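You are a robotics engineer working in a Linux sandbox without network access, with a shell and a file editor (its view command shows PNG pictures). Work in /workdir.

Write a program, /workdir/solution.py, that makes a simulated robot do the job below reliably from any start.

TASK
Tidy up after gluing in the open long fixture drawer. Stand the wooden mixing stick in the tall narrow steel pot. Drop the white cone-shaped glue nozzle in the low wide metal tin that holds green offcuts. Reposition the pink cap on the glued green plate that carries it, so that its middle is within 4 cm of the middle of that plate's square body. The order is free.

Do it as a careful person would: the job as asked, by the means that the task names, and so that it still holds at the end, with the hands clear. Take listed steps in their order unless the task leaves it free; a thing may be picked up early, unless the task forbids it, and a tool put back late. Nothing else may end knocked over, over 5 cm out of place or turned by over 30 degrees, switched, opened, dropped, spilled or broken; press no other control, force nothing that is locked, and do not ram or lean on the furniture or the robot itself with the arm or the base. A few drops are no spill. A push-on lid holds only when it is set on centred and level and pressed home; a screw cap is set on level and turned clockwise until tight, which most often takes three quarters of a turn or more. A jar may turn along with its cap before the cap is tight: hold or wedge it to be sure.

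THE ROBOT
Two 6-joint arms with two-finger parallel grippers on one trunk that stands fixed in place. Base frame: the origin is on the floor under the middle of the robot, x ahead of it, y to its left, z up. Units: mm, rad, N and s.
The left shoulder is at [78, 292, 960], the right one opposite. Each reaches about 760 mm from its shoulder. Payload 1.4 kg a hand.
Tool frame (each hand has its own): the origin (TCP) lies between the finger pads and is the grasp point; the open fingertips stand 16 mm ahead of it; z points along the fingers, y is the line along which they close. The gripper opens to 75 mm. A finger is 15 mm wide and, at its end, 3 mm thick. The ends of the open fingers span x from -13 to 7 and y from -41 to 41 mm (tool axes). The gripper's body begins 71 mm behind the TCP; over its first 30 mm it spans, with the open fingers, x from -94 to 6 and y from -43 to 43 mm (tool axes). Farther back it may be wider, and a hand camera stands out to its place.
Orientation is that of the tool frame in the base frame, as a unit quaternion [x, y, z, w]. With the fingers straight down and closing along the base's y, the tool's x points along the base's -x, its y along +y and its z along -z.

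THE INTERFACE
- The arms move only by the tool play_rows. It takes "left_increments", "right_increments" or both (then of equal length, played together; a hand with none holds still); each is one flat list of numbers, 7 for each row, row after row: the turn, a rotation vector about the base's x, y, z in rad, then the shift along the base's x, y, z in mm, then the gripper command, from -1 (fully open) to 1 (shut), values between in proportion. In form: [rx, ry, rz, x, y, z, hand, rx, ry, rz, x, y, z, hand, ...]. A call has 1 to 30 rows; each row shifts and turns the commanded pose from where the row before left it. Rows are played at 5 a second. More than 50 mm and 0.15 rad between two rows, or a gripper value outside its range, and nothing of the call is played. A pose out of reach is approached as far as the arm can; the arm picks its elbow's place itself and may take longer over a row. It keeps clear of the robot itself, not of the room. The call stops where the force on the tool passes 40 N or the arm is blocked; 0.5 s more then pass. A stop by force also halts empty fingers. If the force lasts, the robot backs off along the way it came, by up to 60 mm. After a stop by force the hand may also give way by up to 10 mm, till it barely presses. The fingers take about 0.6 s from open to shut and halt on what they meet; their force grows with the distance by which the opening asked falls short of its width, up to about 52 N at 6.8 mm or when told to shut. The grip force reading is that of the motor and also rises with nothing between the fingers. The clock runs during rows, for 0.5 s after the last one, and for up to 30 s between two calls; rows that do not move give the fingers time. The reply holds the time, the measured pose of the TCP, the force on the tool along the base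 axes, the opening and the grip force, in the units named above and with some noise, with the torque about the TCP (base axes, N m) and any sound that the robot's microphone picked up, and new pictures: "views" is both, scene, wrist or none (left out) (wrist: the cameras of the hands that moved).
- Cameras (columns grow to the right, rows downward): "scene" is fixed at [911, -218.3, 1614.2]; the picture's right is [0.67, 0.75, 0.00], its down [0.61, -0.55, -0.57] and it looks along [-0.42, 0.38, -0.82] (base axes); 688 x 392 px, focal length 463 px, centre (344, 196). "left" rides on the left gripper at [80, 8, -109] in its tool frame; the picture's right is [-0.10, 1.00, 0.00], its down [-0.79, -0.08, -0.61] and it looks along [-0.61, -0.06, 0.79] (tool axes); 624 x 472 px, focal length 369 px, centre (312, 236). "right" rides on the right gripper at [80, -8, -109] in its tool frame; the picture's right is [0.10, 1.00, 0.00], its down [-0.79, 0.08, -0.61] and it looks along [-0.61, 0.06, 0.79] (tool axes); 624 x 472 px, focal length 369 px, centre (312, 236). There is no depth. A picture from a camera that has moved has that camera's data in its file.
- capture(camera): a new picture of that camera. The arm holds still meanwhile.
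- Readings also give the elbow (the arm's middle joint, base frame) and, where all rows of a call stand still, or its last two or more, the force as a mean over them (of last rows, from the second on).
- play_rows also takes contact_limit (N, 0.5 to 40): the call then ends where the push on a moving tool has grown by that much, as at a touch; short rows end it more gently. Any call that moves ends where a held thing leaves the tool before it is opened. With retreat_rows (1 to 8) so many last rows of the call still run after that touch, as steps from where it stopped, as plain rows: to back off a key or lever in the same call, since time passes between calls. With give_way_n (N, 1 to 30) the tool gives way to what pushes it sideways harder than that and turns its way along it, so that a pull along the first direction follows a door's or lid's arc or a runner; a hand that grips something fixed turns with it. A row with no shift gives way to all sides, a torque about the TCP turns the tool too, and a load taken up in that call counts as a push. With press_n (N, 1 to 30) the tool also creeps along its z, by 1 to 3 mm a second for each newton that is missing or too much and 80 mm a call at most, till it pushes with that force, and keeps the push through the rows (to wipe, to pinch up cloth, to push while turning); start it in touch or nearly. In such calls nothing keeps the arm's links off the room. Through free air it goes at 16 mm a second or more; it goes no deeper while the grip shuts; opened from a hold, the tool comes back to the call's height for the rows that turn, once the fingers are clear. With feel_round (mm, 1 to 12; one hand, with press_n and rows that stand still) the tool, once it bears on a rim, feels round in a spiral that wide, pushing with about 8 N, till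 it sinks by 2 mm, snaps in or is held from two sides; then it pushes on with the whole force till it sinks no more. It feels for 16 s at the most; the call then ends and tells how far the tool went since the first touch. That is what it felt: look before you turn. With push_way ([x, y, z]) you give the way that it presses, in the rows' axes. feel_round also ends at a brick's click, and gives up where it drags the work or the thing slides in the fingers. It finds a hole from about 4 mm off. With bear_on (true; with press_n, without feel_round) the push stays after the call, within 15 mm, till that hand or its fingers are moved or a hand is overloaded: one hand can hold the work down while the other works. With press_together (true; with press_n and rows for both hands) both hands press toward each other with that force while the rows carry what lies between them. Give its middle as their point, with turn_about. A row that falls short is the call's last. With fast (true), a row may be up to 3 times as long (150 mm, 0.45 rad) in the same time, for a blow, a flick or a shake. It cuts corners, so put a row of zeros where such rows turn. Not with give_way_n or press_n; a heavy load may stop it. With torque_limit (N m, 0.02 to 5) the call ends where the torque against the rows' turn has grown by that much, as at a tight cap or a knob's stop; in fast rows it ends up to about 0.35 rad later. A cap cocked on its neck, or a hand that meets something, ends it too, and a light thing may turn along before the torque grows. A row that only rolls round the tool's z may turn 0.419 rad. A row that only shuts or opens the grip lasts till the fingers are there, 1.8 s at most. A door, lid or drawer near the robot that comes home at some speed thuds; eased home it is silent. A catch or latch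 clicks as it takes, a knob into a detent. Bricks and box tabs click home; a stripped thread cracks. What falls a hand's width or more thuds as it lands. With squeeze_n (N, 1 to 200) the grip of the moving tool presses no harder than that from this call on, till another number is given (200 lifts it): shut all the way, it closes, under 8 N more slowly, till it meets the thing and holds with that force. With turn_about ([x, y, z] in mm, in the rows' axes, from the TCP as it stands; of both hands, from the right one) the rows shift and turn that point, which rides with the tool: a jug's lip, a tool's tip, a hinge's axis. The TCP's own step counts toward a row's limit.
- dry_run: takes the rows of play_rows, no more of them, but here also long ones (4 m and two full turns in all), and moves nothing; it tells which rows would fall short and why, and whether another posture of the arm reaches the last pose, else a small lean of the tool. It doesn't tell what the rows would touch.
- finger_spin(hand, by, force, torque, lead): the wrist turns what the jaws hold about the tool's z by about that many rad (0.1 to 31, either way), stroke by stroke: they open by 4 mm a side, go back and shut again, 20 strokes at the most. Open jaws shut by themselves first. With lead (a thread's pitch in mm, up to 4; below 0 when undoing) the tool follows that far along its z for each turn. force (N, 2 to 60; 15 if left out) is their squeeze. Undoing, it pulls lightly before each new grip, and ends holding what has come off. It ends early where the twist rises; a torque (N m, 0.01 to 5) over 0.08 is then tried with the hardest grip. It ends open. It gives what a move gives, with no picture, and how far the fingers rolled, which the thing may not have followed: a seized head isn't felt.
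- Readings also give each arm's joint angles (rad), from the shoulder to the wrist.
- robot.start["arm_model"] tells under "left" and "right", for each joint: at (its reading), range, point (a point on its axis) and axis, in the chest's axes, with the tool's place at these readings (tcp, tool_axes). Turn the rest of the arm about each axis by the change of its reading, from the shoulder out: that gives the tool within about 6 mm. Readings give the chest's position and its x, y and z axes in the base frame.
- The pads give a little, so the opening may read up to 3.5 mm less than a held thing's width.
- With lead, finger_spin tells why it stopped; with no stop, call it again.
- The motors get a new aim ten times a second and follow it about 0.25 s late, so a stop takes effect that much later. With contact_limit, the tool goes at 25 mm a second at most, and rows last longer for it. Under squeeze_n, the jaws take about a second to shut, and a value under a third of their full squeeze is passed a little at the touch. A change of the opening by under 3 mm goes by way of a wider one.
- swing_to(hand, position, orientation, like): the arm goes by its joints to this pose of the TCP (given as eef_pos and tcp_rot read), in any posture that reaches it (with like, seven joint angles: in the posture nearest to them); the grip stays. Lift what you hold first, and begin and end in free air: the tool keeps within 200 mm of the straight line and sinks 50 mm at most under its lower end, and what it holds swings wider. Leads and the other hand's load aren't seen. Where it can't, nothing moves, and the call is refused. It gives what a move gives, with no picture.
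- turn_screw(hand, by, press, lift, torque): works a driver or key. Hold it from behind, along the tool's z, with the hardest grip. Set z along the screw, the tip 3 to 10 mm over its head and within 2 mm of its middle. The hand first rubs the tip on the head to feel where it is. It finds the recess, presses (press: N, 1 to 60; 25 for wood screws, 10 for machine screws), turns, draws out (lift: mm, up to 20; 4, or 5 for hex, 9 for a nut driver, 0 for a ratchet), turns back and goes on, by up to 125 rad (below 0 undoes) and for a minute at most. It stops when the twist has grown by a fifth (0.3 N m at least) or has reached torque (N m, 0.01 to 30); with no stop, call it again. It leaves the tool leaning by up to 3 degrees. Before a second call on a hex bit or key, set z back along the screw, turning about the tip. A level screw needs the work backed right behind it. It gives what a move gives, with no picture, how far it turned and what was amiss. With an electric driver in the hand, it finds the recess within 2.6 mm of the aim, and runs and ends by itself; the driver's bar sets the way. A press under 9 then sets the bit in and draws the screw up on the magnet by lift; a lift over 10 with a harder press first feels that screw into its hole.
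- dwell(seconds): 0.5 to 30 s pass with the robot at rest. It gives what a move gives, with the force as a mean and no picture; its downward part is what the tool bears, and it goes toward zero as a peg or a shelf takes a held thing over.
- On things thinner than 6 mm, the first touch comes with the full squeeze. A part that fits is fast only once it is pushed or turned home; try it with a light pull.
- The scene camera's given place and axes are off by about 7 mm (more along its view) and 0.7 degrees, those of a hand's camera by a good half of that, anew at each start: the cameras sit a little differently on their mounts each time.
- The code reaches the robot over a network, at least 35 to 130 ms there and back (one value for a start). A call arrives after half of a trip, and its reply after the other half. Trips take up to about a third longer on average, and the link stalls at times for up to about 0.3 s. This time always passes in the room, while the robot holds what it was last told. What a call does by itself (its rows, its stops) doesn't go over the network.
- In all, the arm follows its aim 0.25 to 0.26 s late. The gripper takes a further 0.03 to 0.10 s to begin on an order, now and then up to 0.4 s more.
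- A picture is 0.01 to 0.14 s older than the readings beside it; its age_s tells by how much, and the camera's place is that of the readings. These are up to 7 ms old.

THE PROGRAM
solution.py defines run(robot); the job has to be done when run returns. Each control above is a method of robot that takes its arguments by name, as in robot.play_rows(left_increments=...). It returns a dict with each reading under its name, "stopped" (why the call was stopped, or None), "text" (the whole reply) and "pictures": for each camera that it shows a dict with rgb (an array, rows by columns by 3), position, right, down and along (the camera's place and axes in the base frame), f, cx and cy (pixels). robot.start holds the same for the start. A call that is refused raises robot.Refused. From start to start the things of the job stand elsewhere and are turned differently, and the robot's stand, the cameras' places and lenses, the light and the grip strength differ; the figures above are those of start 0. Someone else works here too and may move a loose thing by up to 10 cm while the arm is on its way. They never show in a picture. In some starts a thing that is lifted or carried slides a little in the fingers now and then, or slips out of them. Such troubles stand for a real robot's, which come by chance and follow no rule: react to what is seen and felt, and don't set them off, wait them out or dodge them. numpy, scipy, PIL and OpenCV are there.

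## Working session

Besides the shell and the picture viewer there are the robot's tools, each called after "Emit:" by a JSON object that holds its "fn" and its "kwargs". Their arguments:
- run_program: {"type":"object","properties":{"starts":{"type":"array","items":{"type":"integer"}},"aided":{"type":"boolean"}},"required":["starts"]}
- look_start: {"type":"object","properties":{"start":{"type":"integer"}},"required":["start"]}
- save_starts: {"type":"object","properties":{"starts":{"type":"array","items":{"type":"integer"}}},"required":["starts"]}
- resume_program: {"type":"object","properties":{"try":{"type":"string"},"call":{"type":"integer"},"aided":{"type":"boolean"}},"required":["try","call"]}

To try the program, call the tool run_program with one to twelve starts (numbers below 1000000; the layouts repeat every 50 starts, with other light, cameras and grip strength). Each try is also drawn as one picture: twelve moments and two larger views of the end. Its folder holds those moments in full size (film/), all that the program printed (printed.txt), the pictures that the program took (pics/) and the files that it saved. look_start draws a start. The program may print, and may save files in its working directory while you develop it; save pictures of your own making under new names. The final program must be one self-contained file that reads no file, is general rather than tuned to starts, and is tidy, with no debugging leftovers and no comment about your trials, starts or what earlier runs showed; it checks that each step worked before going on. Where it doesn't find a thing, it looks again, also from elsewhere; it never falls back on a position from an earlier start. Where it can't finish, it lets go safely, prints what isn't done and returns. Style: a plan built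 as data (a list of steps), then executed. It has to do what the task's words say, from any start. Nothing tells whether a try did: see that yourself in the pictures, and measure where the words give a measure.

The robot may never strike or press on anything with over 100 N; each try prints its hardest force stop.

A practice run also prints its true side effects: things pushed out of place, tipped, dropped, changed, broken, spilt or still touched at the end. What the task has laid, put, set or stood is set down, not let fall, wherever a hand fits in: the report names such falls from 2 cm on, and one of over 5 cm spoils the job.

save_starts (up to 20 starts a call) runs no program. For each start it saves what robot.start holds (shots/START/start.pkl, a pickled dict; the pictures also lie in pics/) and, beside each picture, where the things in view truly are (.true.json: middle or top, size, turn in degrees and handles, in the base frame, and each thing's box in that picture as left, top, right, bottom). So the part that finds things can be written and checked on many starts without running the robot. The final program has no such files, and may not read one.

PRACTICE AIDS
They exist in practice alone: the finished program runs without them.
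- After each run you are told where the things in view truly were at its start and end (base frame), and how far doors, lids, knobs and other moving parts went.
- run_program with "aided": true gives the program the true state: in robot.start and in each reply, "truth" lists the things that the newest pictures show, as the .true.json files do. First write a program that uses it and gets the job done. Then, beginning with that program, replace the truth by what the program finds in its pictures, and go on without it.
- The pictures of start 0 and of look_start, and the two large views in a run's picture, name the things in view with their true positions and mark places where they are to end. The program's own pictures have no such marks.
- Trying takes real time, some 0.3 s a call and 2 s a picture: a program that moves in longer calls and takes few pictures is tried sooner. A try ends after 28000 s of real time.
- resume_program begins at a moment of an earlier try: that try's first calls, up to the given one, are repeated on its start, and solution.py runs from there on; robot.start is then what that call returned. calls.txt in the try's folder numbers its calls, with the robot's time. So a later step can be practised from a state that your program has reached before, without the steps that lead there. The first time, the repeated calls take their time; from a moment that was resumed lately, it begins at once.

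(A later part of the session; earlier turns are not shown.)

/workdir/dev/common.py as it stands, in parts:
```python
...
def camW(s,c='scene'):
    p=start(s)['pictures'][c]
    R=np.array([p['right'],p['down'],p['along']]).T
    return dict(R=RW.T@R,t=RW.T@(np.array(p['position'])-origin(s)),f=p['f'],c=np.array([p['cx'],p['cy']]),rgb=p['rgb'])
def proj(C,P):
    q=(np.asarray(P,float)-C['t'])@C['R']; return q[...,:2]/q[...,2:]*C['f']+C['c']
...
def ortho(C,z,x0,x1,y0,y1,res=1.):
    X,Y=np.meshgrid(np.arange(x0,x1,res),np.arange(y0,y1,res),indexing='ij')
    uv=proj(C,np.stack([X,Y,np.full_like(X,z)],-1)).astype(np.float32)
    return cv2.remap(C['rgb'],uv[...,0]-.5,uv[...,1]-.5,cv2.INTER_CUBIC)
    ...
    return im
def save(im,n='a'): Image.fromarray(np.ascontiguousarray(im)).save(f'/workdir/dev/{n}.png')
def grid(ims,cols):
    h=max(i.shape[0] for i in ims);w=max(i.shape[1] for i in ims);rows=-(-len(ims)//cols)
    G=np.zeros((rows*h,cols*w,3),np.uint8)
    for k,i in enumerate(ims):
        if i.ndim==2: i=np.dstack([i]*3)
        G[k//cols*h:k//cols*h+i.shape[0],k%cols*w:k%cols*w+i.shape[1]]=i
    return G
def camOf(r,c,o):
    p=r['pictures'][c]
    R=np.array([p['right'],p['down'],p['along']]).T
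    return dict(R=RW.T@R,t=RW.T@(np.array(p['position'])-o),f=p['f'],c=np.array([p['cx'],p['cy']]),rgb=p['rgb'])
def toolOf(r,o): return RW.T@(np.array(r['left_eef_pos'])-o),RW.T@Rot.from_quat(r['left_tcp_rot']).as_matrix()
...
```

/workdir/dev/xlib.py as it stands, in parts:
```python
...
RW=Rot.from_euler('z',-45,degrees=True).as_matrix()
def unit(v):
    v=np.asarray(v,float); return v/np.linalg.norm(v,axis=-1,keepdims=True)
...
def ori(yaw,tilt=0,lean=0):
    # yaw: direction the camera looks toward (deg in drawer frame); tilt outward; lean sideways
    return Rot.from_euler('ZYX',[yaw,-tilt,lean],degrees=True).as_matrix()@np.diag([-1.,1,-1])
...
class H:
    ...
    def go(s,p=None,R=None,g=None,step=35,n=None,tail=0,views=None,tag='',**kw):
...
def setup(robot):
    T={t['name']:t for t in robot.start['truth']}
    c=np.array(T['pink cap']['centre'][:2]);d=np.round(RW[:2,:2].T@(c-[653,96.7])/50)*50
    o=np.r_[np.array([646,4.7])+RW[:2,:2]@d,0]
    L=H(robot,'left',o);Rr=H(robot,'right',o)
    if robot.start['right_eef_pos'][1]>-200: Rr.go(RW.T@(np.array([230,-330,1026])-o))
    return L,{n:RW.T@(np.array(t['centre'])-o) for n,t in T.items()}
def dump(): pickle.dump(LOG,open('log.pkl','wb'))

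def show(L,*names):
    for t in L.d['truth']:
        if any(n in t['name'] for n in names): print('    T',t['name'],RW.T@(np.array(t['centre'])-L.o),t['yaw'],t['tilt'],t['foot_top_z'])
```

Emit:
{"fn": "run_program", "kwargs": {"starts": [0], "aided": true}}

```text
start 0: the program ran to its end; ended at 52 s after 36 calls; force stops 0; side effects: none; picture: runs/005_start0/film.png
truly, at the start (base frame, mm): mixing stick middle [517.0, -15.0, 808.0], turned -45.0 degrees; stick pot middle [418.0, 25.0, 797.0], turned 156.0 degrees; glue nozzle middle [480.0, 125.0, 767.0], turned -45.0 degrees; scrap tin middle [623.0, 279.0, 785.0], turned -121.0 degrees; pink cap middle [653.0, 97.0, 815.0], turned -45.0 degrees; glued right-hand green plate middle [619.0, -23.0, 805.0], turned -45.0 degrees; sprue offcut middle [614.0, 264.0, 779.0], turned -121.0 degrees; sprue offcut middle [614.0, 295.0, 779.0], turned -121.0 degrees
truly, at the end (base frame, mm): mixing stick middle [517.0, -16.0, 808.0], turned -45.0 degrees; stick pot middle [418.0, 25.0, 797.0], turned 156.0 degrees; glue nozzle middle [484.0, 101.0, 767.0], turned 13.0 degrees; scrap tin middle [623.0, 279.0, 785.0], turned -121.0 degrees; pink cap middle [648.0, 49.0, 815.0], turned -45.0 degrees; glued right-hand green plate middle [619.0, -24.0, 805.0], turned -45.0 degrees; sprue offcut middle [641.0, 279.0, 779.0], turned -121.0 degrees; sprue offcut middle [614.0, 295.0, 779.0], turned -121.0 degrees; sprue offcut middle [614.0, 264.0, 779.0], turned -121.0 degrees; long fixture drawer middle [662.0, 208.0, 752.0], slid to 419.8 (shut 0.0, open 420.0); glued left-hand green plate middle [913.0, 271.0, 805.0], turned -45.0 degrees; short fixture drawer middle [520.0,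 -533.0, 750.0], slid to 0.0 (shut 0.0, open 420.0)
truly, parts that move: short fixture drawer slides from 0 (shut) to 420 (open) mm: 0 at the start, 0 to 0 on the way, 0 at the end; long fixture drawer slides from 0 (shut) to 420 (open) mm: 420 at the start, 419.8 to 420 on the way, 419.8 at the end
47.0, 787.0]
n3 t43.4 cmd [-202.   -4.  880.] err [ 13.34   4.42 -11.1 ] rot [ 3.52 -1.09 -2.76] F [-0.64  1.63 -1.7 ] w 0.0 40.3 
    T glue nozzle [-182.65  -46.46  767.  ] 13.0 97 [748.0, 786.0]
n4 t46.0 cmd [-199.31  201.09  890.  ] err [15.68  5.88 -7.7 ] rot [ 3.99 -0.64 -2.2 ] F [2.69 2.12 0.1 ] w 0.0 40.5 
    T glue nozzle [-182.65  -46.46  767.  ] 13.0 97 [748.0, 786.0]
    T scrap tin [-210.22  177.7   785.  ] -121.0 0 [760.0, 810.0]
    T sprue offcut [-197.49  190.42  779.  ] -121.0 0 [764.0, 794.0]
    T sprue offcut [-227.9   182.65  779.  ] -121.0 0 [764.0, 794.0]
    T sprue offcut [-205.98  160.73  779.  ] -121.0 0 [764.0, 794.0]
n5 t47.1 cmd [-199.31  201.09  850.  ] err [18.15  6.94  4.7 ] rot [ 4.87 -1.63 -2.36] F [0.42 0.28 2.  ] w 0.0 40.2 
    T glue nozzle [-182.65  -46.46  767.  ] 13.0 97 [748.0, 786.0]
    T scrap tin [-210.22  177.7   785.  ] -121.0 0 [760.0, 810.0]
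    T sprue offcut [-197.49  190.42  779.  ] -121.0 0 [764.0, 794.0]
    T sprue offcut [-227.9   182.65  779.  ] -121.0 0 [764.0, 794.0]
    T sprue offcut [-205.98  160.73  779.  ] -121.0 0 [764.0, 794.0]
n6 t48.1 cmd [-199.31  201.09  830.  ] err [16.53  6.31  2.1 ] rot [ 4.56 -1.35 -2.47] F [-1.2  -2.33  1.4 ] w 0.0 40.4 
    T glue nozzle [-182.65  -46.46  767.  ] 13.0 97 [748.0, 786.0]
    T scrap tin [-210.22  177.7   785.  ] -121.0 0 [760.0, 810.0]
    T sprue offcut [-197.49  190.42  779.  ] -121.0 0 [764.0, 794.0]
    T sprue offcut [-227.9   182.65  779.  ] -121.0 0 [764.0, 794.0]
    T sprue offcut [-205.98  160.73  779.  ] -121.0 0 [764.0, 794.0]
n7 t50.6 cmd [-199.31  201.09  830.  ] err [16.95  5.46  2.4 ] rot [ 4.56 -1.35 -2.47] F [-0.85  0.42 -0.2 ] w 38.1 0.1 
    T glue nozzle [-182.65  -46.46  767.  ] 13.0 97 [748.0, 786.0]
    T scrap tin [-210.22  177.7   785.  ] -121.0 0 [760.0, 810.0]
    T sprue offcut [-197.49  190.42  779.  ] -121.0 0 [764.0, 794.0]
    T sprue offcut [-227.9   182.65  779.  ] -121.0 0 [764.0, 794.0]
    T sprue offcut [-205.98  160.73  779.  ] -121.0 0 [764.0, 794.0]
n8 t52.0 cmd [-199.31  201.09  920.  ] err [ 12.78   3.41 -16.9 ] rot [ 3.86 -0.29 -2.62] F [-0.57 -1.13 -1.2 ] w 38.1 0.2 
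    T glue nozzle [-182.65  -46.46  767.  ] 13.0 97 [748.0, 786.0]
    T scrap tin [-210.22  177.7   785.  ] -121.0 0 [760.0, 810.0]
    T sprue offcut [-197.49  190.42  779.  ] -121.0 0 [764.0, 794.0]
    T sprue offcut [-227.9   182.65  779.  ] -121.0 0 [764.0, 794.0]
    T sprue offcut [-205.98  160.73  779.  ] -121.0 0 [764.0, 794.0]
```

```bash
cd /workdir; head -62 runs/005_start0/printed.txt | cut -c1-210; cat > dev/vl.py <<'E'
import sys; sys.path.insert(0,'/workdir/dev')
from common import *
L=pickle.load(open(glob.glob(f'runs/{sys.argv[1]}_*/log.pkl')[0],'rb'))
idx=[int(a) for a in sys.argv[2:]]
ims=[]
for i in idx:
    im=L[abs(i)]['pictures']['left' if i>=0 else 'scene']['rgb'][:392].copy(); cv2.putText(im,f"{i} {L[abs(i)]['tag']}",(5,15),0,.5,(255,255,0),1); ims.append(im[:,:624])
save(grid(ims,3))
E
python3 dev/vl.py 005 1 2 4 9 -10 11
```

```text
 t2.2 cmd [ -57.49 -530.83 1026.  ] err [ 2.62 -1.77  0.5 ] rot [-0.57 -0.41 -0.11] F [0.92 2.05 0.4 ] w 75.2 0.0 
   >> ["right joints allow a turn about the tool's z of: [1.047, -0.698]"]
 t4.0 cmd [-250.  -50.  950.] err [0.96 0.64 5.1 ] rot [ 0.25 -0.5   0.17] F [-3.11 -2.55  1.  ] w 74.9 0.0 
c0 t6.6 cmd [-102.44  110.58  880.  ] err [-2.35 -4.51  2.6 ] rot [-0.22  0.05 -0.38] F [-5.52 -2.55 -0.5 ] w 0.0 35.6 
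c1 t7.8 cmd [-102.44  110.58  835.  ] err [ 2.81 -1.89  9.4 ] rot [ 0.15 -0.66 -0.47] F [ 0.64 -0.64  1.8 ] w 0.0 35.6 
 t9.0 cmd [-102.44  110.58  828.  ] err [ 2.67 -1.61  8.6 ] rot [ 0.12 -0.54 -0.33] F [0.  0.  1.5] w 0.0 34.9 
 t10.2 cmd [-102.44  110.58  824.  ] err [ 3.02 -1.54  9.1 ] rot [ 0.19 -0.62 -0.33] F [ 0.99 -0.28  1.7 ] w 0.0 35.1 
 t11.4 cmd [-102.44  110.58  820.  ] err [ 2.18 -1.82  8.9 ] rot [ 0.12 -0.54 -0.33] F [-0.78 -0.92  1.9 ] w 0.0 34.8 
 t12.5 cmd [-102.44  110.58  816.  ] err [ 3.17 -0.97 10.7 ] rot [ 0.26 -0.69 -0.32] F [-0.78 -0.49  2.2 ] w 0.0 35.7 
 t13.7 cmd [-102.44  110.58  812.  ] err [ 4.3  -0.27 14.3 ] rot [ 0.38 -1.14 -0.41] F [ 0.21 -0.49  3.  ] w 0.0 34.8 
 t14.9 cmd [-102.44  110.58  808.  ] err [ 5.71  0.16 17.9 ] rot [ 0.73 -1.51 -0.42] F [ 0.42 -0.57  2.6 ] w 0.0 34.8 
 t16.1 cmd [-102.44  110.58  804.  ] err [ 6.63  0.51 21.7 ] rot [ 0.84 -1.7  -0.31] F [-1.2  -0.07  4.5 ] w 0.0 35.5 
c2 t17.2 cmd [-102.44  110.58  823.  ] err [5.57 0.02 3.9 ] rot [ 0.6  -1.28 -0.27] F [-2.83 -1.84 -0.9 ] w 0.0 35.7 
c3 t18.9 cmd [-82.89  87.82 823.  ] err [-0.4  1.7  4.9] rot [ 0.13 -0.53 -0.07] F [-3.82 -1.7   0.3 ] w 0.0 35.6 
    T pink cap [-56.78  68.09 815.  ] -46.0 0 [802.0, 828.0]
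    T glued right-hand green plate [  0.49 -38.68 805.  ] -45.0 0 [798.0, 813.0]
c3 t20.1 cmd [-69.86  72.65 823.  ] err [-0.21  0.68  4.7 ] rot [ 0.1  -0.49 -0.07] F [-9.05 -3.54  1.7 ] w 0.0 35.0 
    T pink cap [-43.35  51.83 815.  ] -48.0 0 [802.0, 828.0]
    T glued right-hand green plate [  0.49 -38.68 805.  ] -45.0 0 [798.0, 813.0]
c3 t21.2 cmd [-63.35  65.06 823.  ] err [-1.42  1.41  5.1 ] rot [ 0.1  -0.49 -0.07] F [-5.3  -1.91  0.9 ] w 0.0 35.5 
    T pink cap [-38.4   45.47 815.  ] -49.0 0 [802.0, 828.0]
    T glued right-hand green plate [  0.49 -38.68 805.  ] -45.0 0 [798.0, 813.0]
c3 t22.3 cmd [-56.83  57.48 823.  ] err [-1.58  0.36  6.4 ] rot [ 0.05 -0.6  -0.12] F [-8.06 -2.97  0.5 ] w 0.0 35.1 
    T pink cap [-32.03  37.69 815.  ] -49.0 0 [802.0, 828.0]
    T glued right-hand green plate [  0.49 -38.68 805.  ] -45.0 0 [798.0, 813.0]
c3 t23.2 cmd [-50.31  49.89 823.  ] err [-4.35  5.62  6.3 ] rot [ 0.47 -0.15  0.51] F [-8.34 -2.26 -0.3 ] w 0.0 35.6 
    T pink cap [-28.5   35.57 815.  ] -50.0 0 [802.0, 828.0]
    T glued right-hand green plate [  0.49 -38.68 805.  ] -45.0 0 [798.0, 813.0]
c3 t24.4 cmd [-43.8   42.31 823.  ] err [-8.6  13.48  6.1 ] rot [1.   0.67 1.52] F [-8.34 -0.28  1.5 ] w 0.0 35.7 
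    T pink cap [-27.79  36.27 815.  ] -51.0 0 [802.0, 828.0]
    T glued right-hand green plate [  1.2  -39.39 805.  ] -45.0 0 [798.0, 813.0]
c3 t25.4 cmd [-37.28  34.72 823.  ] err [-14.05  20.15   6.3 ] rot [1.81 1.41 2.47] F [-10.11   0.21   1.6 ] w 0.0 35.5 
    T pink cap [-27.79  36.27 815.  ] -52.0 0 [802.0, 828.0]
    T glued right-hand green plate [  1.2  -39.39 805.  ] -45.0 0 [798.0, 813.0]
c4 t26.5 cmd [-43.8   42.31 883.  ] err [ -6.55   2.67 -15.6 ] rot [-0.02  2.05  0.48] F [-1.7   0.71 -2.8 ] w 0.0 36.0 
    T pink cap [-30.62  33.45 815.  ] -45.0 0 [802.0, 828.0]
  !! ik [0.38 1.17 0.24 1.52 1.73 0.62] -5.264884555267372
 t28.3 cmd [-150.    0.  920.] err [13.95  4.81  0.2 ] rot [ 3.75 -3.33 -3.46] F [-6.08 -3.11 -1.  ] w 38.1 0.0 
   >> ["left hand out of reach, approached as far as the arm can: row 6 (row 6: the arm can't take that pose from this posture; short by 16.0 mm and 0.087 rad)"]
 t30.1 cmd [-202.   -4.  850.] err [15.32  5.56 -7.6 ] rot [ 4.46 -1.23 -3.12] F [6.79 3.68 0.  ] w 38.1 0.0 
n0 t31.2 cmd [-202.   -4.  800.] err [18.08  6.33  3.  ] rot [ 5.   -2.32 -2.97] F [5.23 3.11 1.7 ] w 38.1 0.0 
 t32.4 cmd [-202.   -4.  784.] err [17.23  6.9  12.1 ] rot [ 4.64 -2.29 -2.87] F [5.16 3.32 6.5 ] w 38.1 0.1 
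 t33.6 cmd [-202.   -4.  780.] err [17.23  6.76 15.7 ] rot [ 4.65 -2.55 -2.87] F [1.48 1.06 7.2 ] w 38.1 0.4 
 t34.8 cmd [-202.   -4.  776.] err [17.23  6.33 19.5 ] rot [ 4.65 -2.55 -2.87] F [4.45 2.19 7.7 ] w 38.0 0.4 
 t36.0 cmd [-202.   -4.  772.] err [17.23  6.47 23.2 ] rot [ 4.61 -2.65 -2.76] F [1.91 0.92 9.1 ] w 38.0 0.2 
 t37.2 cmd [-202.   -4.  768.] err [17.23  6.47 27.  ] rot [ 4.5  -2.61 -2.76] F [ 1.41  1.27 10.8 ] w 38.0 0.6 
n1 t38.1 cmd [-202.   -4.  777.] err [17.23  6.33 18.6 ] rot [ 4.5  -2.61 -2.76] F [1.13 0.85 7.4 ] w 38.0 0.0 
n2 t41.9 cmd [-202.   -4.  777.] err [18.51  7.18  1.9 ] rot [ 4.46 -2.72 -2.61] F [1.84 1.13 1.9 ] w 0.0 40.1 
    T glue nozzle [-175.57  -40.8   767.  ] 160.0 97 [747.0, 787.0]
n3 t43.4 cmd [-202.   -4.  880.] err [ 13.34   4.42 -11.1 ] rot [ 3.52 -1.09 -2.76] F [-0.64  1.63 -1.7 ] w 0.0 40.3 
    T glue nozzle [-182.65  -46.46  767.  ] 13.0 97 [748.0, 786.0]
n4 t46.0 cmd [-199.31  201.09  890.  ] err [15.68  5.88 -7.7 ] rot [ 3.99 -0.64 -2.2 ] F [2.69 2.12 0.1 ] w 0.0 40.5 
    T glue nozzle [-182.65  -46.46  767.  ] 13.0 97 [748.0, 786.0]
    T scrap tin [-210.22  177.7   785.  ] -121.0 0 [760.0, 810.0]
    T sprue offcut [-197.49  190.42  779.  ] -121.0 0 [764.0, 794.0]
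    T sprue offcut [-227.9   182.65  779.  ] -121.0 0 [764.0, 794.0]
    T sprue offcut [-205.98  160.73  779.  ] -121.0 0 [764.0, 794.0]
n5 t47.1 cmd [-199.31  201.09  850.  ] err [18.15  6.94  4.7 ] rot [ 4.87 -1.63 -2.36] F [0.42 0.28 2.  ] w 0.0 40.2 
    T glue nozzle [-182.65  -46.46  767.  ] 13.0 97 [748.0, 786.0]
    T scrap tin [-210.22  177.7   785.  ] -121.0 0 [760.0, 810.0]
    T sprue offcut [-197.49  190.42  779.  ] -121.0 0 [764.0, 794.0]
    T sprue offcut [-227.9   182.65  779.  ] -121.0 0 [764.0, 794.0]
```

View /workdir/dev/a.png

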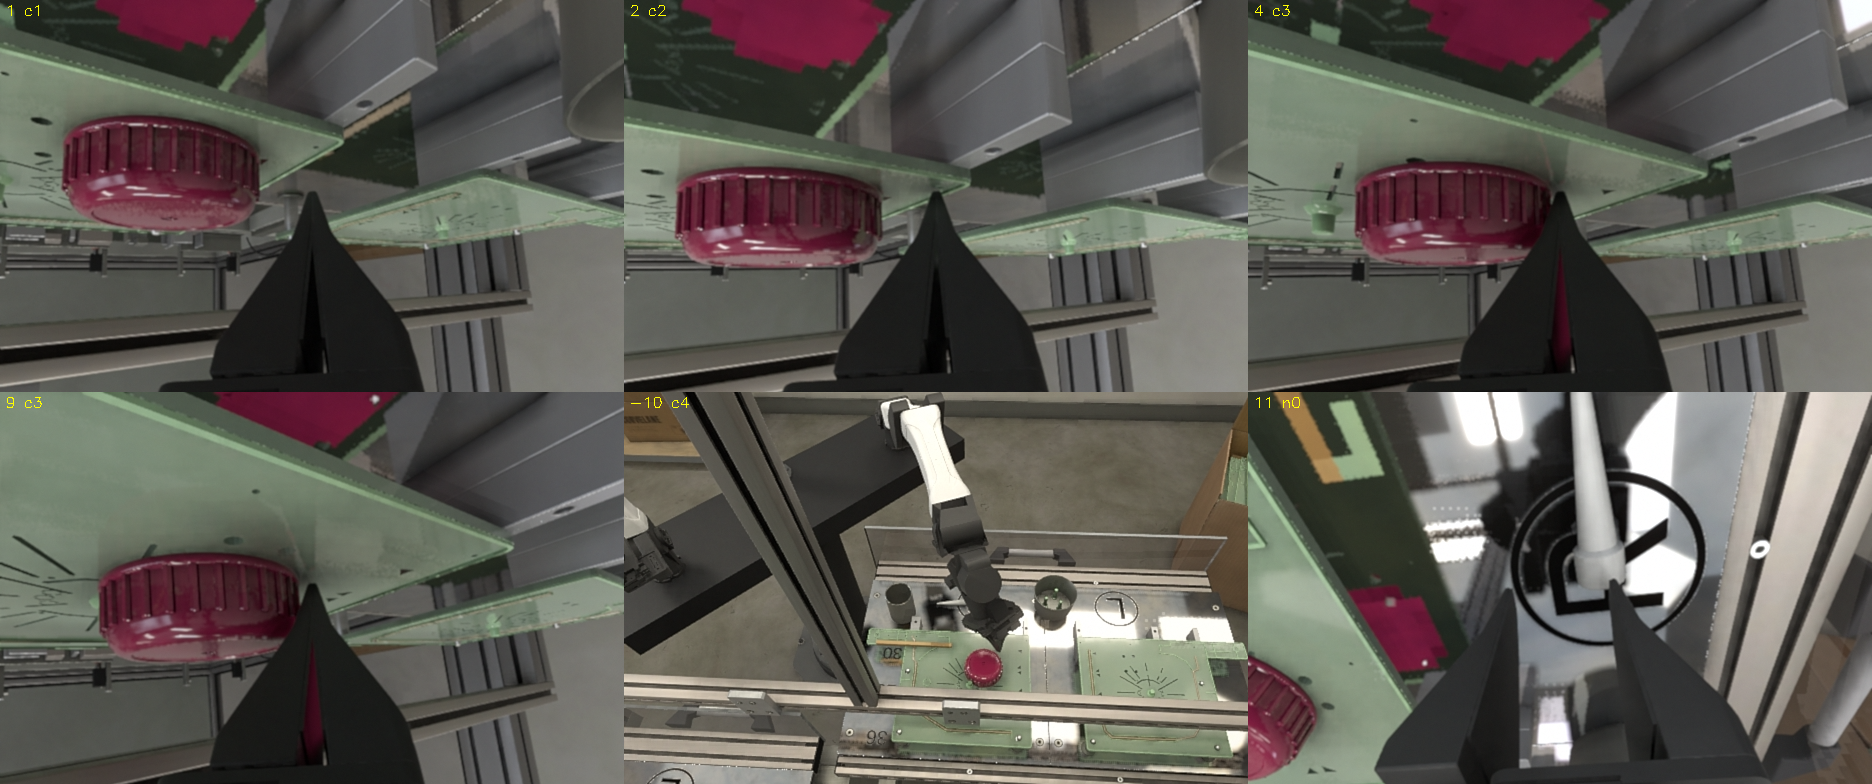

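```bash
cd /workdir; cat > dev/x3.py <<'E'
def run(robot):
    L,T=setup(robot)
    cap=T['pink cap']; R=ori(30,40); fw=unit(R[:,2]*[1,1,0])
    L.go([-250,-50,950],ori(25,25))
    c=np.array([cap[0],cap[1],0])
    L.go(c-fw*45+[0,0,880],R,tail=1)
    L.go(c-fw*45+[0,0,822],R,tail=1,views='wrist',tag='c1')
    for k in (30,20,10,4):
        L.go(c-fw*k+[0,0,824],R,step=5,tail=1,views='wrist',tag='c3'); show(L,'cap')
    L.go(g=1,tail=5,squeeze_n=20,views='wrist',tag='c4');show(L,'cap')
    L.go(L.cp+[0,0,35],tail=1,views='wrist',tag='c5');show(L,'cap')
    cc=[RW.T@(np.array(t['centre'])-L.o) for t in L.d['truth'] if t['name']=='pink cap'][0]
    L.go(L.cp+([0,4,0]-cc)*[1,1,0],tail=1,views='wrist',tag='c6');show(L,'cap')
    L.go(L.cp+[0,0,-40],step=10,tail=1,views='wrist',tag='c7');show(L,'cap')
    L.go(g=-1,tail=4,views='wrist',tag='c8');show(L,'cap')
    L.go(L.cp-fw*30+[0,0,10]); L.go(L.cp-fw*30+[0,0,60],views='both',tag='c9');show(L,'cap','right-hand')
    # nozzle
    L.go([-200,0,900],ori(60,15),g=0)
    R=ori(90,0)
    L.go([-202,-4,850],R,tail=1);L.go([-202,-4,800],R,tail=1,views='wrist',tag='n0')
    for z in (784,780,776,772,768): L.go([-202,-4,z],R,tail=2)
    L.go([-202,-4,777],R,tail=1,views='wrist',tag='n1')
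    L.go(g=1,tail=5,squeeze_n=15,views='wrist',tag='n2');show(L,'nozzle')
    L.go([-202,-4,880],R,tail=1,views='wrist',tag='n3');show(L,'nozzle')
    tin=T['scrap tin']; R=ori(65,55)
    p=np.array([tin[0],tin[1],0])-R[:,0]*[45,45,0]
    L.go(p+[0,0,890],R,tail=1,views='both',tag='n4');show(L,'nozzle','tin','offcut')
    L.go(p+[0,0,850],R,tail=1,views='wrist',tag='n5');show(L,'nozzle')
    L.go(p+[0,0,825],R,tail=1,views='wrist',tag='n6');show(L,'nozzle','tin','offcut')
    L.go(g=0,tail=5,views='wrist',tag='n7');show(L,'nozzle')
    L.go(p+[0,0,920],R,tail=1,views='both',tag='n8');show(L,'nozzle','tin','offcut')
    dump()
E
cat dev/xlib.py dev/xarm.py dev/x3.py > solution.py
```

```text
(no output)
```

Emit:
{"fn": "run_program", "kwargs": {"starts": [0], "aided": true}}

```text
start 0: the program ran to its end; ended at 47 s after 31 calls; force stops 0; side effects: scrap tin was pushed out of place; picture: runs/006_start0/film.png
truly, at the start (base frame, mm): mixing stick middle [517.0, -15.0, 808.0], turned -45.0 degrees; stick pot middle [418.0, 25.0, 797.0], turned 156.0 degrees; glue nozzle middle [480.0, 125.0, 767.0], turned -45.0 degrees; scrap tin middle [623.0, 279.0, 785.0], turned -121.0 degrees; pink cap middle [653.0, 97.0, 815.0], turned -45.0 degrees; glued right-hand green plate middle [619.0, -23.0, 805.0], turned -45.0 degrees; sprue offcut middle [614.0, 264.0, 779.0], turned -121.0 degrees; sprue offcut middle [614.0, 295.0, 779.0], turned -121.0 degrees
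truly, at the end (base frame, mm): mixing stick middle [522.0, -18.0, 808.0], turned -46.0 degrees; stick pot middle [423.0, 20.0, 797.0], turned 156.0 degrees; glue nozzle middle [640.0, 277.0, 795.0], turned -104.0 degrees; scrap tin middle [686.0, 322.0, 785.0], turned -123.0 degrees; pink cap middle [668.0, 9.0, 815.0], turned -38.0 degrees; glued right-hand green plate middle [624.0, -26.0, 805.0], turned -45.0 degrees; sprue offcut middle [672.0, 333.0, 779.0], turned -123.0 degrees; sprue offcut middle [699.0, 317.0, 779.0], turned -123.0 degrees; long fixture drawer middle [667.0, 204.0, 752.0], slid to 413.3 (shut 0.0, open 420.0); glued left-hand green plate middle [918.0, 267.0, 805.0], turned -45.0 degrees; short fixture drawer middle [520.0, -533.0, 750.0], slid to 0.0 (shut 0.0, open 420.0)
truly, parts that move: short fixture drawer slides from 0 (shut) to 420 (open) mm: 0 at the start, 0 to 0 on the way, 0 at the end; long fixture drawer slides from 0 (shut) to 420 (open) mm: 420 at the start, 413.3 to 420 on the way, 413.3 at the end
 t31.1 cmd [-202.   -4.  776.] err [2.45 2.3  7.4 ] rot [ 4.57 -0.65 -0.03] F [0.85 0.42 0.7 ] w 37.0 0.0 
 t32.2 cmd [-202.   -4.  772.] err [2.88 2.16 6.8 ] rot [ 4.68 -0.7  -0.03] F [-0.07 -0.64  1.6 ] w 37.0 0.2 
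 t33.4 cmd [-202.   -4.  768.] err [3.09 1.67 9.1 ] rot [ 4.74 -0.85 -0.03] F [-0.14 -0.    3.2 ] w 37.0 0.1 
n1 t34.4 cmd [-202.   -4.  777.] err [1.46 1.31 0.7 ] rot [ 4.55 -0.4  -0.03] F [-0.49 -1.06  0.3 ] w 37.0 0.1 
n2 t37.4 cmd [-202.   -4.  777.] err [1.11 0.82 0.4 ] rot [ 4.08 -0.33  0.33] F [2.69 0.85 1.1 ] w 20.0 14.9 
    T glue nozzle [-202.44  -35.14  767.  ] -49.0 96 [748.0, 787.0]
n3 t38.8 cmd [-202.   -4.  880.] err [-2.78 -1.8  -8.3 ] rot [3.56 0.51 0.07] F [ 3.96  1.84 -1.9 ] w 20.0 14.4 
    T glue nozzle [-205.98  -37.26  861.  ] -48.0 96 [842.0, 880.0]
n4 t41.4 cmd [-199.31  201.09  890.  ] err [ 2.39 -2.75 -3.2 ] rot [ 2.92 -2.    0.15] F [6.29 3.46 0.4 ] w 20.0 14.6 
    T glue nozzle [-201.74  186.18  843.  ] -110.0 147 [800.0, 887.0]
    T scrap tin [-199.62  212.34  785.  ] -126.0 0 [760.0, 810.0]
    T sprue offcut [-197.49  191.84  779.  ] -126.0 0 [764.0, 794.0]
    T sprue offcut [-186.89  220.83  779.  ] -126.0 0 [764.0, 794.0]
    T sprue offcut [-217.29  214.47  779.  ] -126.0 0 [764.0, 794.0]
n5 t42.6 cmd [-199.31  201.09  850.  ] err [4.65 0.08 9.4 ] rot [ 3.86 -2.98  0.16] F [ 1.27 -0.14  2.4 ] w 20.0 15.5 
    T glue nozzle [-198.91  189.01  817.  ] -111.0 148 [773.0, 860.0]
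n6 t43.6 cmd [-199.31  201.09  825.  ] err [ 6.49  1.78 13.4 ] rot [ 4.38 -3.41  0.26] F [-0.64 -1.34  2.7 ] w 20.0 14.5 
    T glue nozzle [-197.49  190.42  797.  ] -110.0 146 [753.0, 840.0]
    T scrap tin [-196.08  252.65  785.  ] -123.0 0 [760.0, 810.0]
    T sprue offcut [-192.55  227.9   779.  ] -122.0 0 [764.0, 794.0]
    T sprue offcut [-213.76  250.53  779.  ] -123.0 0 [764.0, 794.0]
    T sprue offcut [-183.35  258.31  779.  ] -123.0 0 [764.0, 794.0]
n7 t45.6 cmd [-199.31  201.09  825.  ] err [ 5.71  1.29 12.5 ] rot [ 4.25 -3.32  0.25] F [-0.99 -0.71  2.3 ] w 37.9 0.0 
    T glue nozzle [-196.79  188.3   795.  ] -104.0 143 [752.0, 838.0]
n8 t47.0 cmd [-199.31  201.09  920.  ] err [ 0.83 -2.32 -6.9 ] rot [ 2.8  -1.55  0.31] F [-0.64 -1.34 -0.8 ] w 37.9 0.1 
    T glue nozzle [-196.79  188.3   795.  ] -104.0 143 [752.0, 838.0]
    T scrap tin [-196.08  252.65  785.  ] -123.0 0 [760.0, 810.0]
    T sprue offcut [-213.76  250.53  779.  ] -123.0 0 [764.0, 794.0]
    T sprue offcut [-183.35  258.31  779.  ] -123.0 0 [764.0, 794.0]
```

```bash
cd /workdir; head -32 runs/006_start0/printed.txt | cut -c1-170; python3 dev/vl.py 006 0 2 4 6 8 9 13 15 17
```

```text
 t2.2 cmd [ -57.49 -530.83 1026.  ] err [ 2.69 -1.13  0.6 ] rot [-0.4  -0.57 -0.11] F [-0.49  1.77  0.2 ] w 75.2 0.0 
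   >> ["right joints allow a turn about the tool's z of: [1.047, -0.698]"]
 t4.0 cmd [-250.  -50.  950.] err [1.1  0.93 5.2 ] rot [ 0.19 -0.54  0.5 ] F [-2.97 -1.84  1.1 ] w 74.9 0.0 
 t6.0 cmd [-99.29  47.72 880.  ] err [-1.33 -2.53  1.7 ] rot [-0.14 -0.13 -0.6 ] F [0.14 0.28 0.5 ] w 74.9 0.0 
c1 t7.1 cmd [-99.29  47.72 822.  ] err [ 2.06 -0.98  6.4 ] rot [ 0.11 -0.53 -0.49] F [-0.71 -0.28  2.  ] w 74.9 0.1 
c3 t8.7 cmd [-86.3   55.22 824.  ] err [-6.83 -5.51  2.6 ] rot [-0.74  1.29 -0.33] F [-7.99 -4.6   1.9 ] w 74.9 0.0 
    T pink cap [-58.9   70.22 815.  ] -45.0 0 [802.0, 828.0]
c3 t9.9 cmd [-77.64  60.22 824.  ] err [-13.72  -8.6    2.8 ] rot [-1.49  2.86  0.03] F [-11.17  -5.37   2.6 ] w 74.9 0.2 
    T pink cap [-58.9   71.63 815.  ] -46.0 0 [802.0, 828.0]
c3 t11.3 cmd [-68.98  65.22 824.  ] err [-19.55 -11.76   2.7 ] rot [-2.37  4.47  0.25] F [-10.96  -6.15   3.5 ] w 74.9 0.1 
    T pink cap [-57.49  71.63 815.  ] -46.0 0 [802.0, 828.0]
c3 t12.5 cmd [-63.78  68.22 824.  ] err [-4.53 -6.13  6.9 ] rot [-0.91  1.02  0.17] F [-9.4  -4.74  1.6 ] w 74.9 0.1 
    T pink cap [-49.71  75.17 815.  ] -40.0 0 [802.0, 828.0]
c4 t14.5 cmd [-63.78  68.22 824.  ] err [ 2.4  -2.45 11.6 ] rot [ 0.06 -0.84  0.16] F [-3.54 -1.84  1.7 ] w 71.1 16.7 
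    T pink cap [-46.17  78.7  817.  ] -38.0 1 [803.0, 830.0]
c5 t15.5 cmd [-63.78  68.22 859.  ] err [-1.91 -4.93 -8.7 ] rot [-0.69  0.73  0.17] F [-0.71 -0.71 -1.4 ] w 71.1 17.5 
    T pink cap [-51.12  76.58 830.  ] -38.0 1 [816.0, 843.0]
  !! ik [0.49 1.35 0.24 0.86 1.72 0.18] -0.49560975299243637
c6 t16.9 cmd [-12.66  -4.36 859.  ] err [1.13 0.19 6.4 ] rot [ 0.22 -1.08 -0.47] F [-9.26 -2.62  0.2 ] w 71.1 17.3 
    T pink cap [-13.65   7.99 819.  ] -39.0 7 [801.0, 837.0]
c7 t18.5 cmd [-12.66  -4.36 819.  ] err [12.23  4.65 16.2 ] rot [ 1.52 -3.28  0.03] F [12.02  3.25  1.6 ] w 71.1 16.4 
    T pink cap [ 11.1  18.6 815. ] -38.0 0 [802.0, 828.0]
c8 t20.8 cmd [-12.66  -4.36 819.  ] err [12.73  5.99 17.2 ] rot [ 1.65 -3.51  0.14] F [-2.19 -0.78  0.6 ] w 75.0 0.1 
   >> ['left hand out of reach, approached as far as the arm can: row 1 (row 1: the arm is stretched; short by 0.0 mm and 0.07 rad)']
    T pink cap [ 12.52  18.6  815.  ] -38.0 0 [802.0, 828.0]
 t21.6 cmd [-38.64 -19.36 829.  ] err [-1.46  1.05 -9.5 ] rot [ 1.34 -2.38 -0.07] F [11.31  3.11 -1.6 ] w 75.0 0.0 
c9 t22.6 cmd [-64.62 -34.36 889.  ] err [-1.14  0.56 -4.7 ] rot [ 1.47 -3.51 -0.16] F [7.99 2.05 0.1 ] w 75.0 0.0 
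    T pink cap [ 12.52  18.6  815.  ] -38.0 0 [802.0, 828.0]
    T glued right-hand green plate [  6.15 -37.26 805.  ] -45.0 0 [798.0, 813.0]
 t24.4 cmd [-200.    0.  900.] err [-2.44 -0.64 -8.5 ] rot [ 3.04 -1.29 -0.16] F [-3.68 -0.57 -2.8 ] w 43.2 0.0 
 t26.2 cmd [-202.   -4.  850.] err [0.05 1.17 2.4 ] rot [ 4.45 -0.35 -0.03] F [-6.65 -2.83 -1.  ] w 37.0 0.1 
n0 t27.4 cmd [-202.   -4.  800.] err [2.67 1.95 5.6 ] rot [ 4.61 -0.55 -0.03] F [1.48 0.21 1.8 ] w 37.0 0.1 
```

View /workdir/dev/a.png

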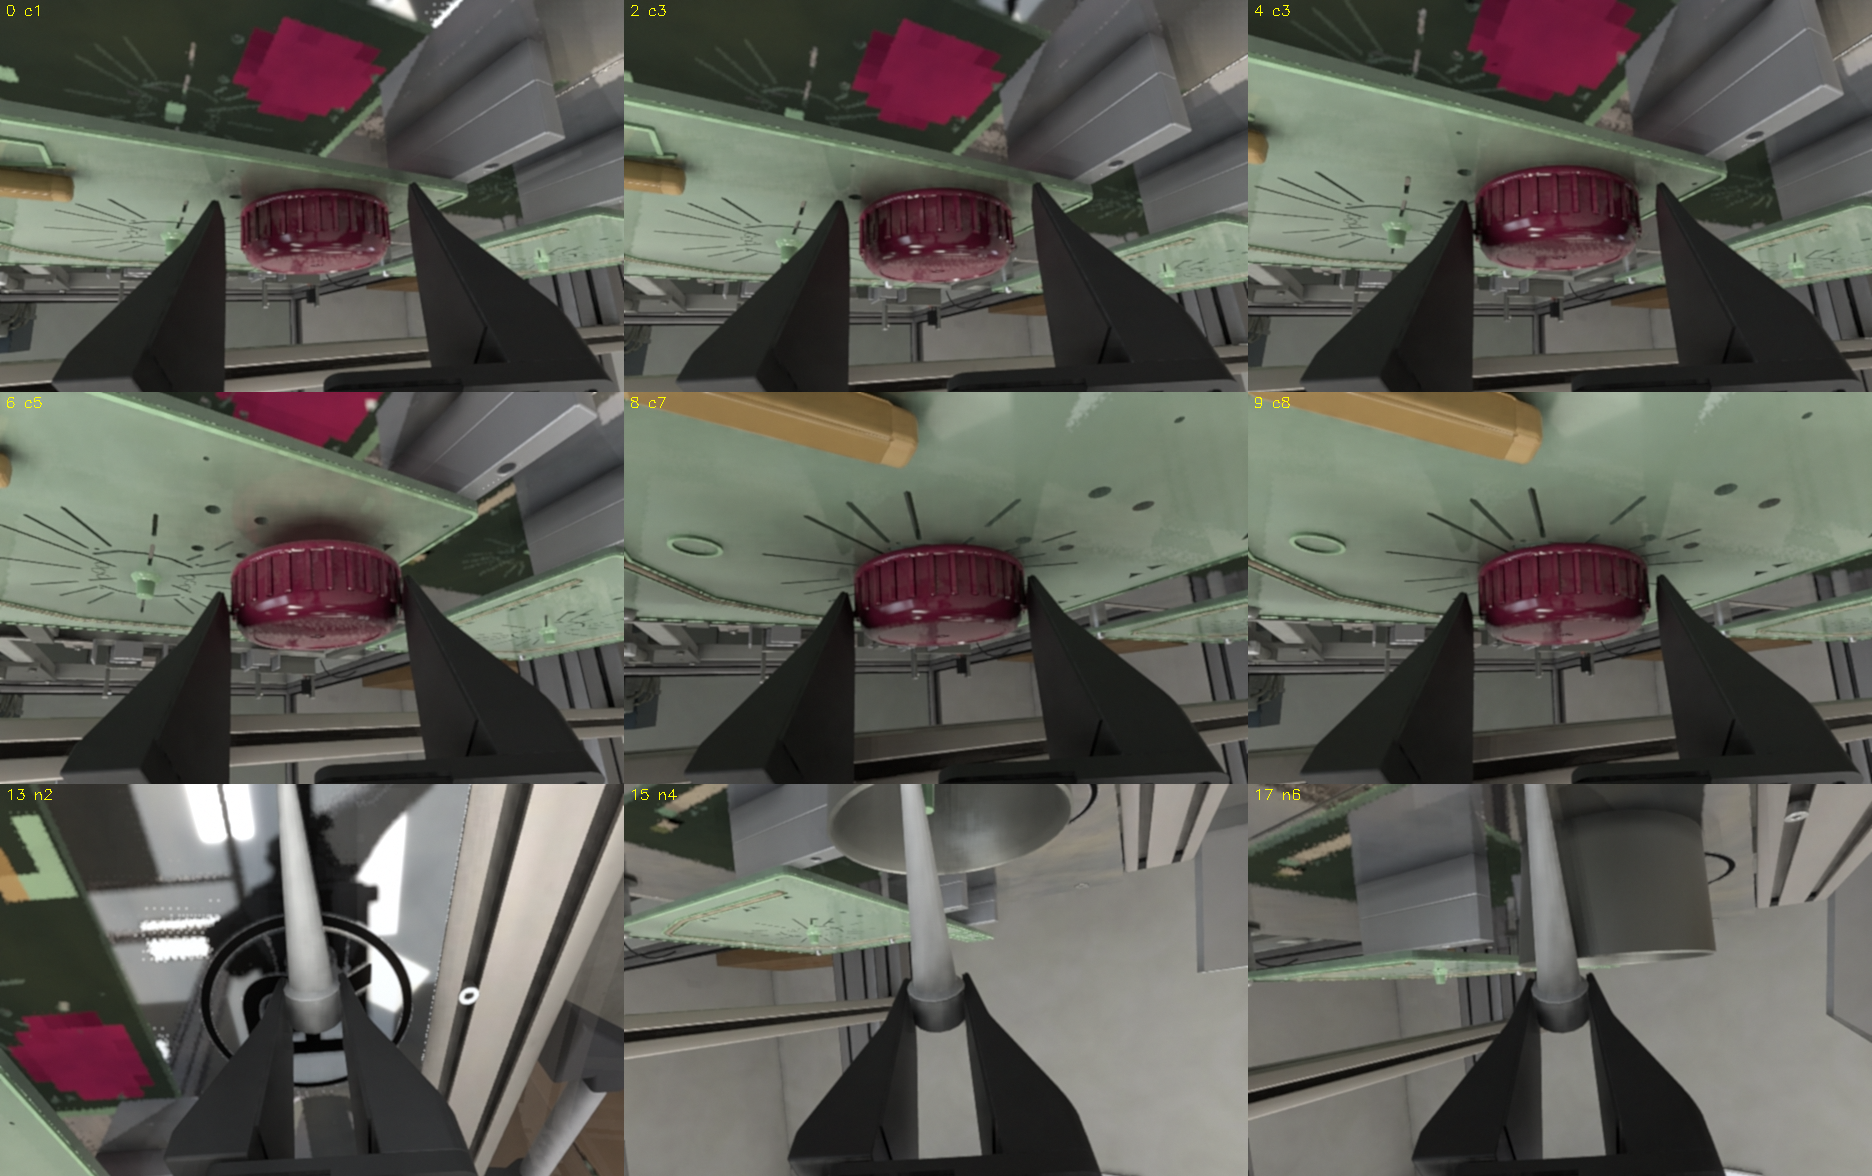

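```bash
cd /workdir; cat > dev/reg.py <<'E'
import sys; sys.path.insert(0,'/workdir/dev')
from common import *
from scipy.optimize import least_squares
from scipy.ndimage import map_coordinates
def wb(rgb):
    f=rgb.astype(np.float32); ok=(f.max(-1)<235)&(f.min(-1)>25)
    l=np.log(f[ok]); c=np.median(l-l.mean(-1,keepdims=True),0); return f*np.exp(-c)
def plateness(f):
    g=f[...,1]-(f[...,0]*.7+f[...,2]*.3); lum=f[...,1]
    m=(g>12)&(lum>90); ref=np.median(lum[m]) if m.sum()>200 else 150
    return (np.clip(g/14,0,1)*np.clip((lum/ref-.35)/.45,0,1)).astype(np.float32)
R_OUT=[(-111,122.5),(111.5,122.5),(111.5,-122.5),(-72,-122.5),(-72,-200),(-111,-200)]
L_OUT=[(-111,215),(-111,537),(-72,537),(-72,460),(111.5,460),(111.5,215)]
def outline(polys,step=8):
    P=[];N=[];I=[];k=0
    for poly in polys:
        poly=np.array(poly,float)
        for a,b in zip(poly,np.roll(poly,-1,0)):
            l=np.linalg.norm(b-a);d=(b-a)/l
            for t in np.arange(7,l-6,step): P.append([*(a+d*t),803.5]);N.append([-d[1],d[0],0]);I.append(k)
            k+=1
    return np.array(P),np.array(N),np.array(I)
def samp(im,uv): return map_coordinates(im,[uv[...,1]-.5,uv[...,0]-.5],order=1,mode='nearest')
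def handmask(C,p,R,w):
    m=np.zeros(C['rgb'].shape[:2],np.uint8);h=w/2
    T=lambda P:np.round(proj(C,p+np.array(P,float)@R.T)).astype(np.int32)
    for s in(-1,1):
        cv2.fillConvexPoly(m,cv2.convexHull(T([(7,s*h,16),(-10,s*h,16),(7,s*(h+4),16),(8,s*(h+27),-52),(8,s*h,-52),(-80,s*h,-52),(-35,s*h,-15),(8,s*(h+20),-75)])),1)
    m[360:]=1
    return cv2.dilate(m,np.ones((21,21),np.uint8))
def moved(C,x,piv):
    Q=Rot.from_rotvec(x[:3]).as_matrix(); return dict(C,R=Q@C['R'],t=piv+x[3:]+Q@(C['t']-piv))
def register(C,piv,mask,polys=(R_OUT,),sr=.06,st=6.,thick=5.,vis=None):
    f=wb(C['rgb']);F=plateness(f);h,w=F.shape
    P,N,I=outline(polys); P=P.copy(); P[((C['t']-P)*N).sum(1)>0,2]-=thick
    def seen(c):
        uv=proj(c,P);z=(P-c['t'])@c['R'][:,2]; ok=(z>40)&(uv[:,0]>4)&(uv[:,0]<w-4)&(uv[:,1]>4)&(uv[:,1]<h-4)
        ok[ok]=mask[uv[ok,1].astype(int),uv[ok,0].astype(int)]==0
        d=proj(c,P+np.cross(N,[0,0,1]))-uv; n=np.c_[d[:,1],-d[:,0]];n/=np.linalg.norm(n,axis=1)[:,None]
        n*=np.sign(((proj(c,P+N)-uv)*n).sum(1))[:,None]
        return uv,n,ok
    x=np.zeros(6);S=np.r_[[sr]*3,[st]*3]
    for rng_,bl in[(45,5),(25,3),(12,2),(6,1),(4,1)]:
        uv,n,ok=seen(moved(C,x,piv)); t=np.arange(-rng_-8,rng_+8.1,.5)
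        if ok.sum()<10: return None
        from scipy.ndimage import gaussian_filter1d as g1
        pts=uv[ok,None]+n[ok,None]*t[:,None]
        pr=samp(F,pts); D=-g1(pr,bl*2,axis=1,order=1)*bl*2*2.5
        D[:,np.abs(t)>rng_]=0; D*=1-samp(mask.astype(np.float32),pts)
        k=(D*np.exp(-.5*(t/rng_/1.5)**2)).argmax(1); s=D[np.arange(len(k)),k]; good=s>.3
        tg=(uv[ok]+n[ok]*t[k][:,None])[good];Pn=P[ok][good];nn=n[ok][good]
        if good.sum()<10: return None
        sg=max(1,rng_/6)
        def res(x):
            r=((proj(moved(C,x,piv),Pn)-tg)*nn).sum(1)/sg
            return np.r_[np.sign(r)*np.sqrt(np.log1p(r*r))*.6,x/S]
        o=least_squares(res,x,x_scale=S);x=o.x
    r=((proj(moved(C,x,piv),Pn)-tg)*nn).sum(1)
    cov=np.linalg.inv(o.jac.T@o.jac)
    if vis is not None:
        for a in uv[ok]: cv2.circle(vis,tuple(a.astype(int)),1,(255,0,0),-1)
        for a in tg: cv2.circle(vis,tuple(a.astype(int)),1,(0,0,255),-1)
    return x,cov,r,I[ok][good]
if __name__=='__main__':
    L=pickle.load(open('runs/004_start0/log.pkl','rb'));ims=[]
    for r in L:
        C=camOf(r,'left',r['o']);p,R=toolOf(r,r['o']);m=handmask(C,p,R,r['left_width']);v=C['rgb'].copy();v[m>0]//=2
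        o=register(C,p,m,vis=v);ims.append(v[:380])
        if o: x,cov,res,I=o;print(r['tag'],'rot(tool)',np.degrees(R.T@x[:3]),'t',x[3:],'sd',np.degrees(np.sqrt(np.diag(cov))[:3]),np.sqrt(np.diag(cov))[3:],len(res),np.median(abs(res)).round(2))
        if r['tag']=='v3': oo=ortho(moved(C,x,p),803,-130,130,-220,560,.5)
    save(grid(ims[3:9],3)); save(oo,'b')
E
python3 dev/reg.py
```

```text
v0 rot(tool) [ 0.47  2.04 -1.36] t [-0.84  0.   -0.71] sd [2.6  1.18 2.29] [5.79 6.   5.85] 23 0.04
v1 rot(tool) [ 0.56  1.91 -1.25] t [-0.81  0.07 -0.87] sd [0.77 1.26 0.64] [3.46 5.35 5.03] 32 0.15
v2 rot(tool) [ 0.87  1.95 -0.97] t [-3.06  0.44 -4.34] sd [0.35 0.28 0.26] [0.66 2.17 1.33] 92 0.05
v3 rot(tool) [ 0.83  2.42 -1.05] t [-5.78  5.52 -1.96] sd [0.47 0.2  0.35] [0.72 2.4  1.2 ] 81 0.04
v4 rot(tool) [-1.47  1.17 -1.09] t [-1.06 -0.19 -0.85] sd [1.2  1.58 0.78] [4.97 5.78 5.55] 26 0.11
v5 rot(tool) [-1.55  1.01 -1.1 ] t [-1.61 -0.   -1.48] sd [2.53 2.18 2.39] [5.31 6.   5.42] 11 0.43
v6 rot(tool) [-1.25  1.52 -1.95] t [-2.4  -0.02 -1.91] sd [2.73 2.81 2.15] [4.58 6.   5.2 ] 11 0.42
v7 rot(tool) [-2.33  1.1  -1.41] t [-3.78  7.25 -3.05] sd [0.37 0.41 0.16] [0.39 0.8  2.14] 77 0.03
v8 rot(tool) [-2.6   0.89 -1.42] t [-4.03  6.93 -1.73] sd [0.42 0.85 0.22] [0.31 1.24 4.05] 73 0.04
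v9 rot(tool) [ 0.64  2.16 -0.9 ] t [-6.58  2.45 -7.69] sd [0.28 0.17 0.27] [0.43 1.52 0.58] 84 0.39
v10 rot(tool) [-0.66  2.94 -0.76] t [-1.02 -1.76 -1.89] sd [1.46 1.55 0.76] [5.6  3.69 5.03] 30 0.07
v11 rot(tool) [ 0.11  2.06 -1.45] t [-3.34  5.69 -2.96] sd [0.66 1.31 0.51] [4.35 2.81 4.12] 48 0.22
```

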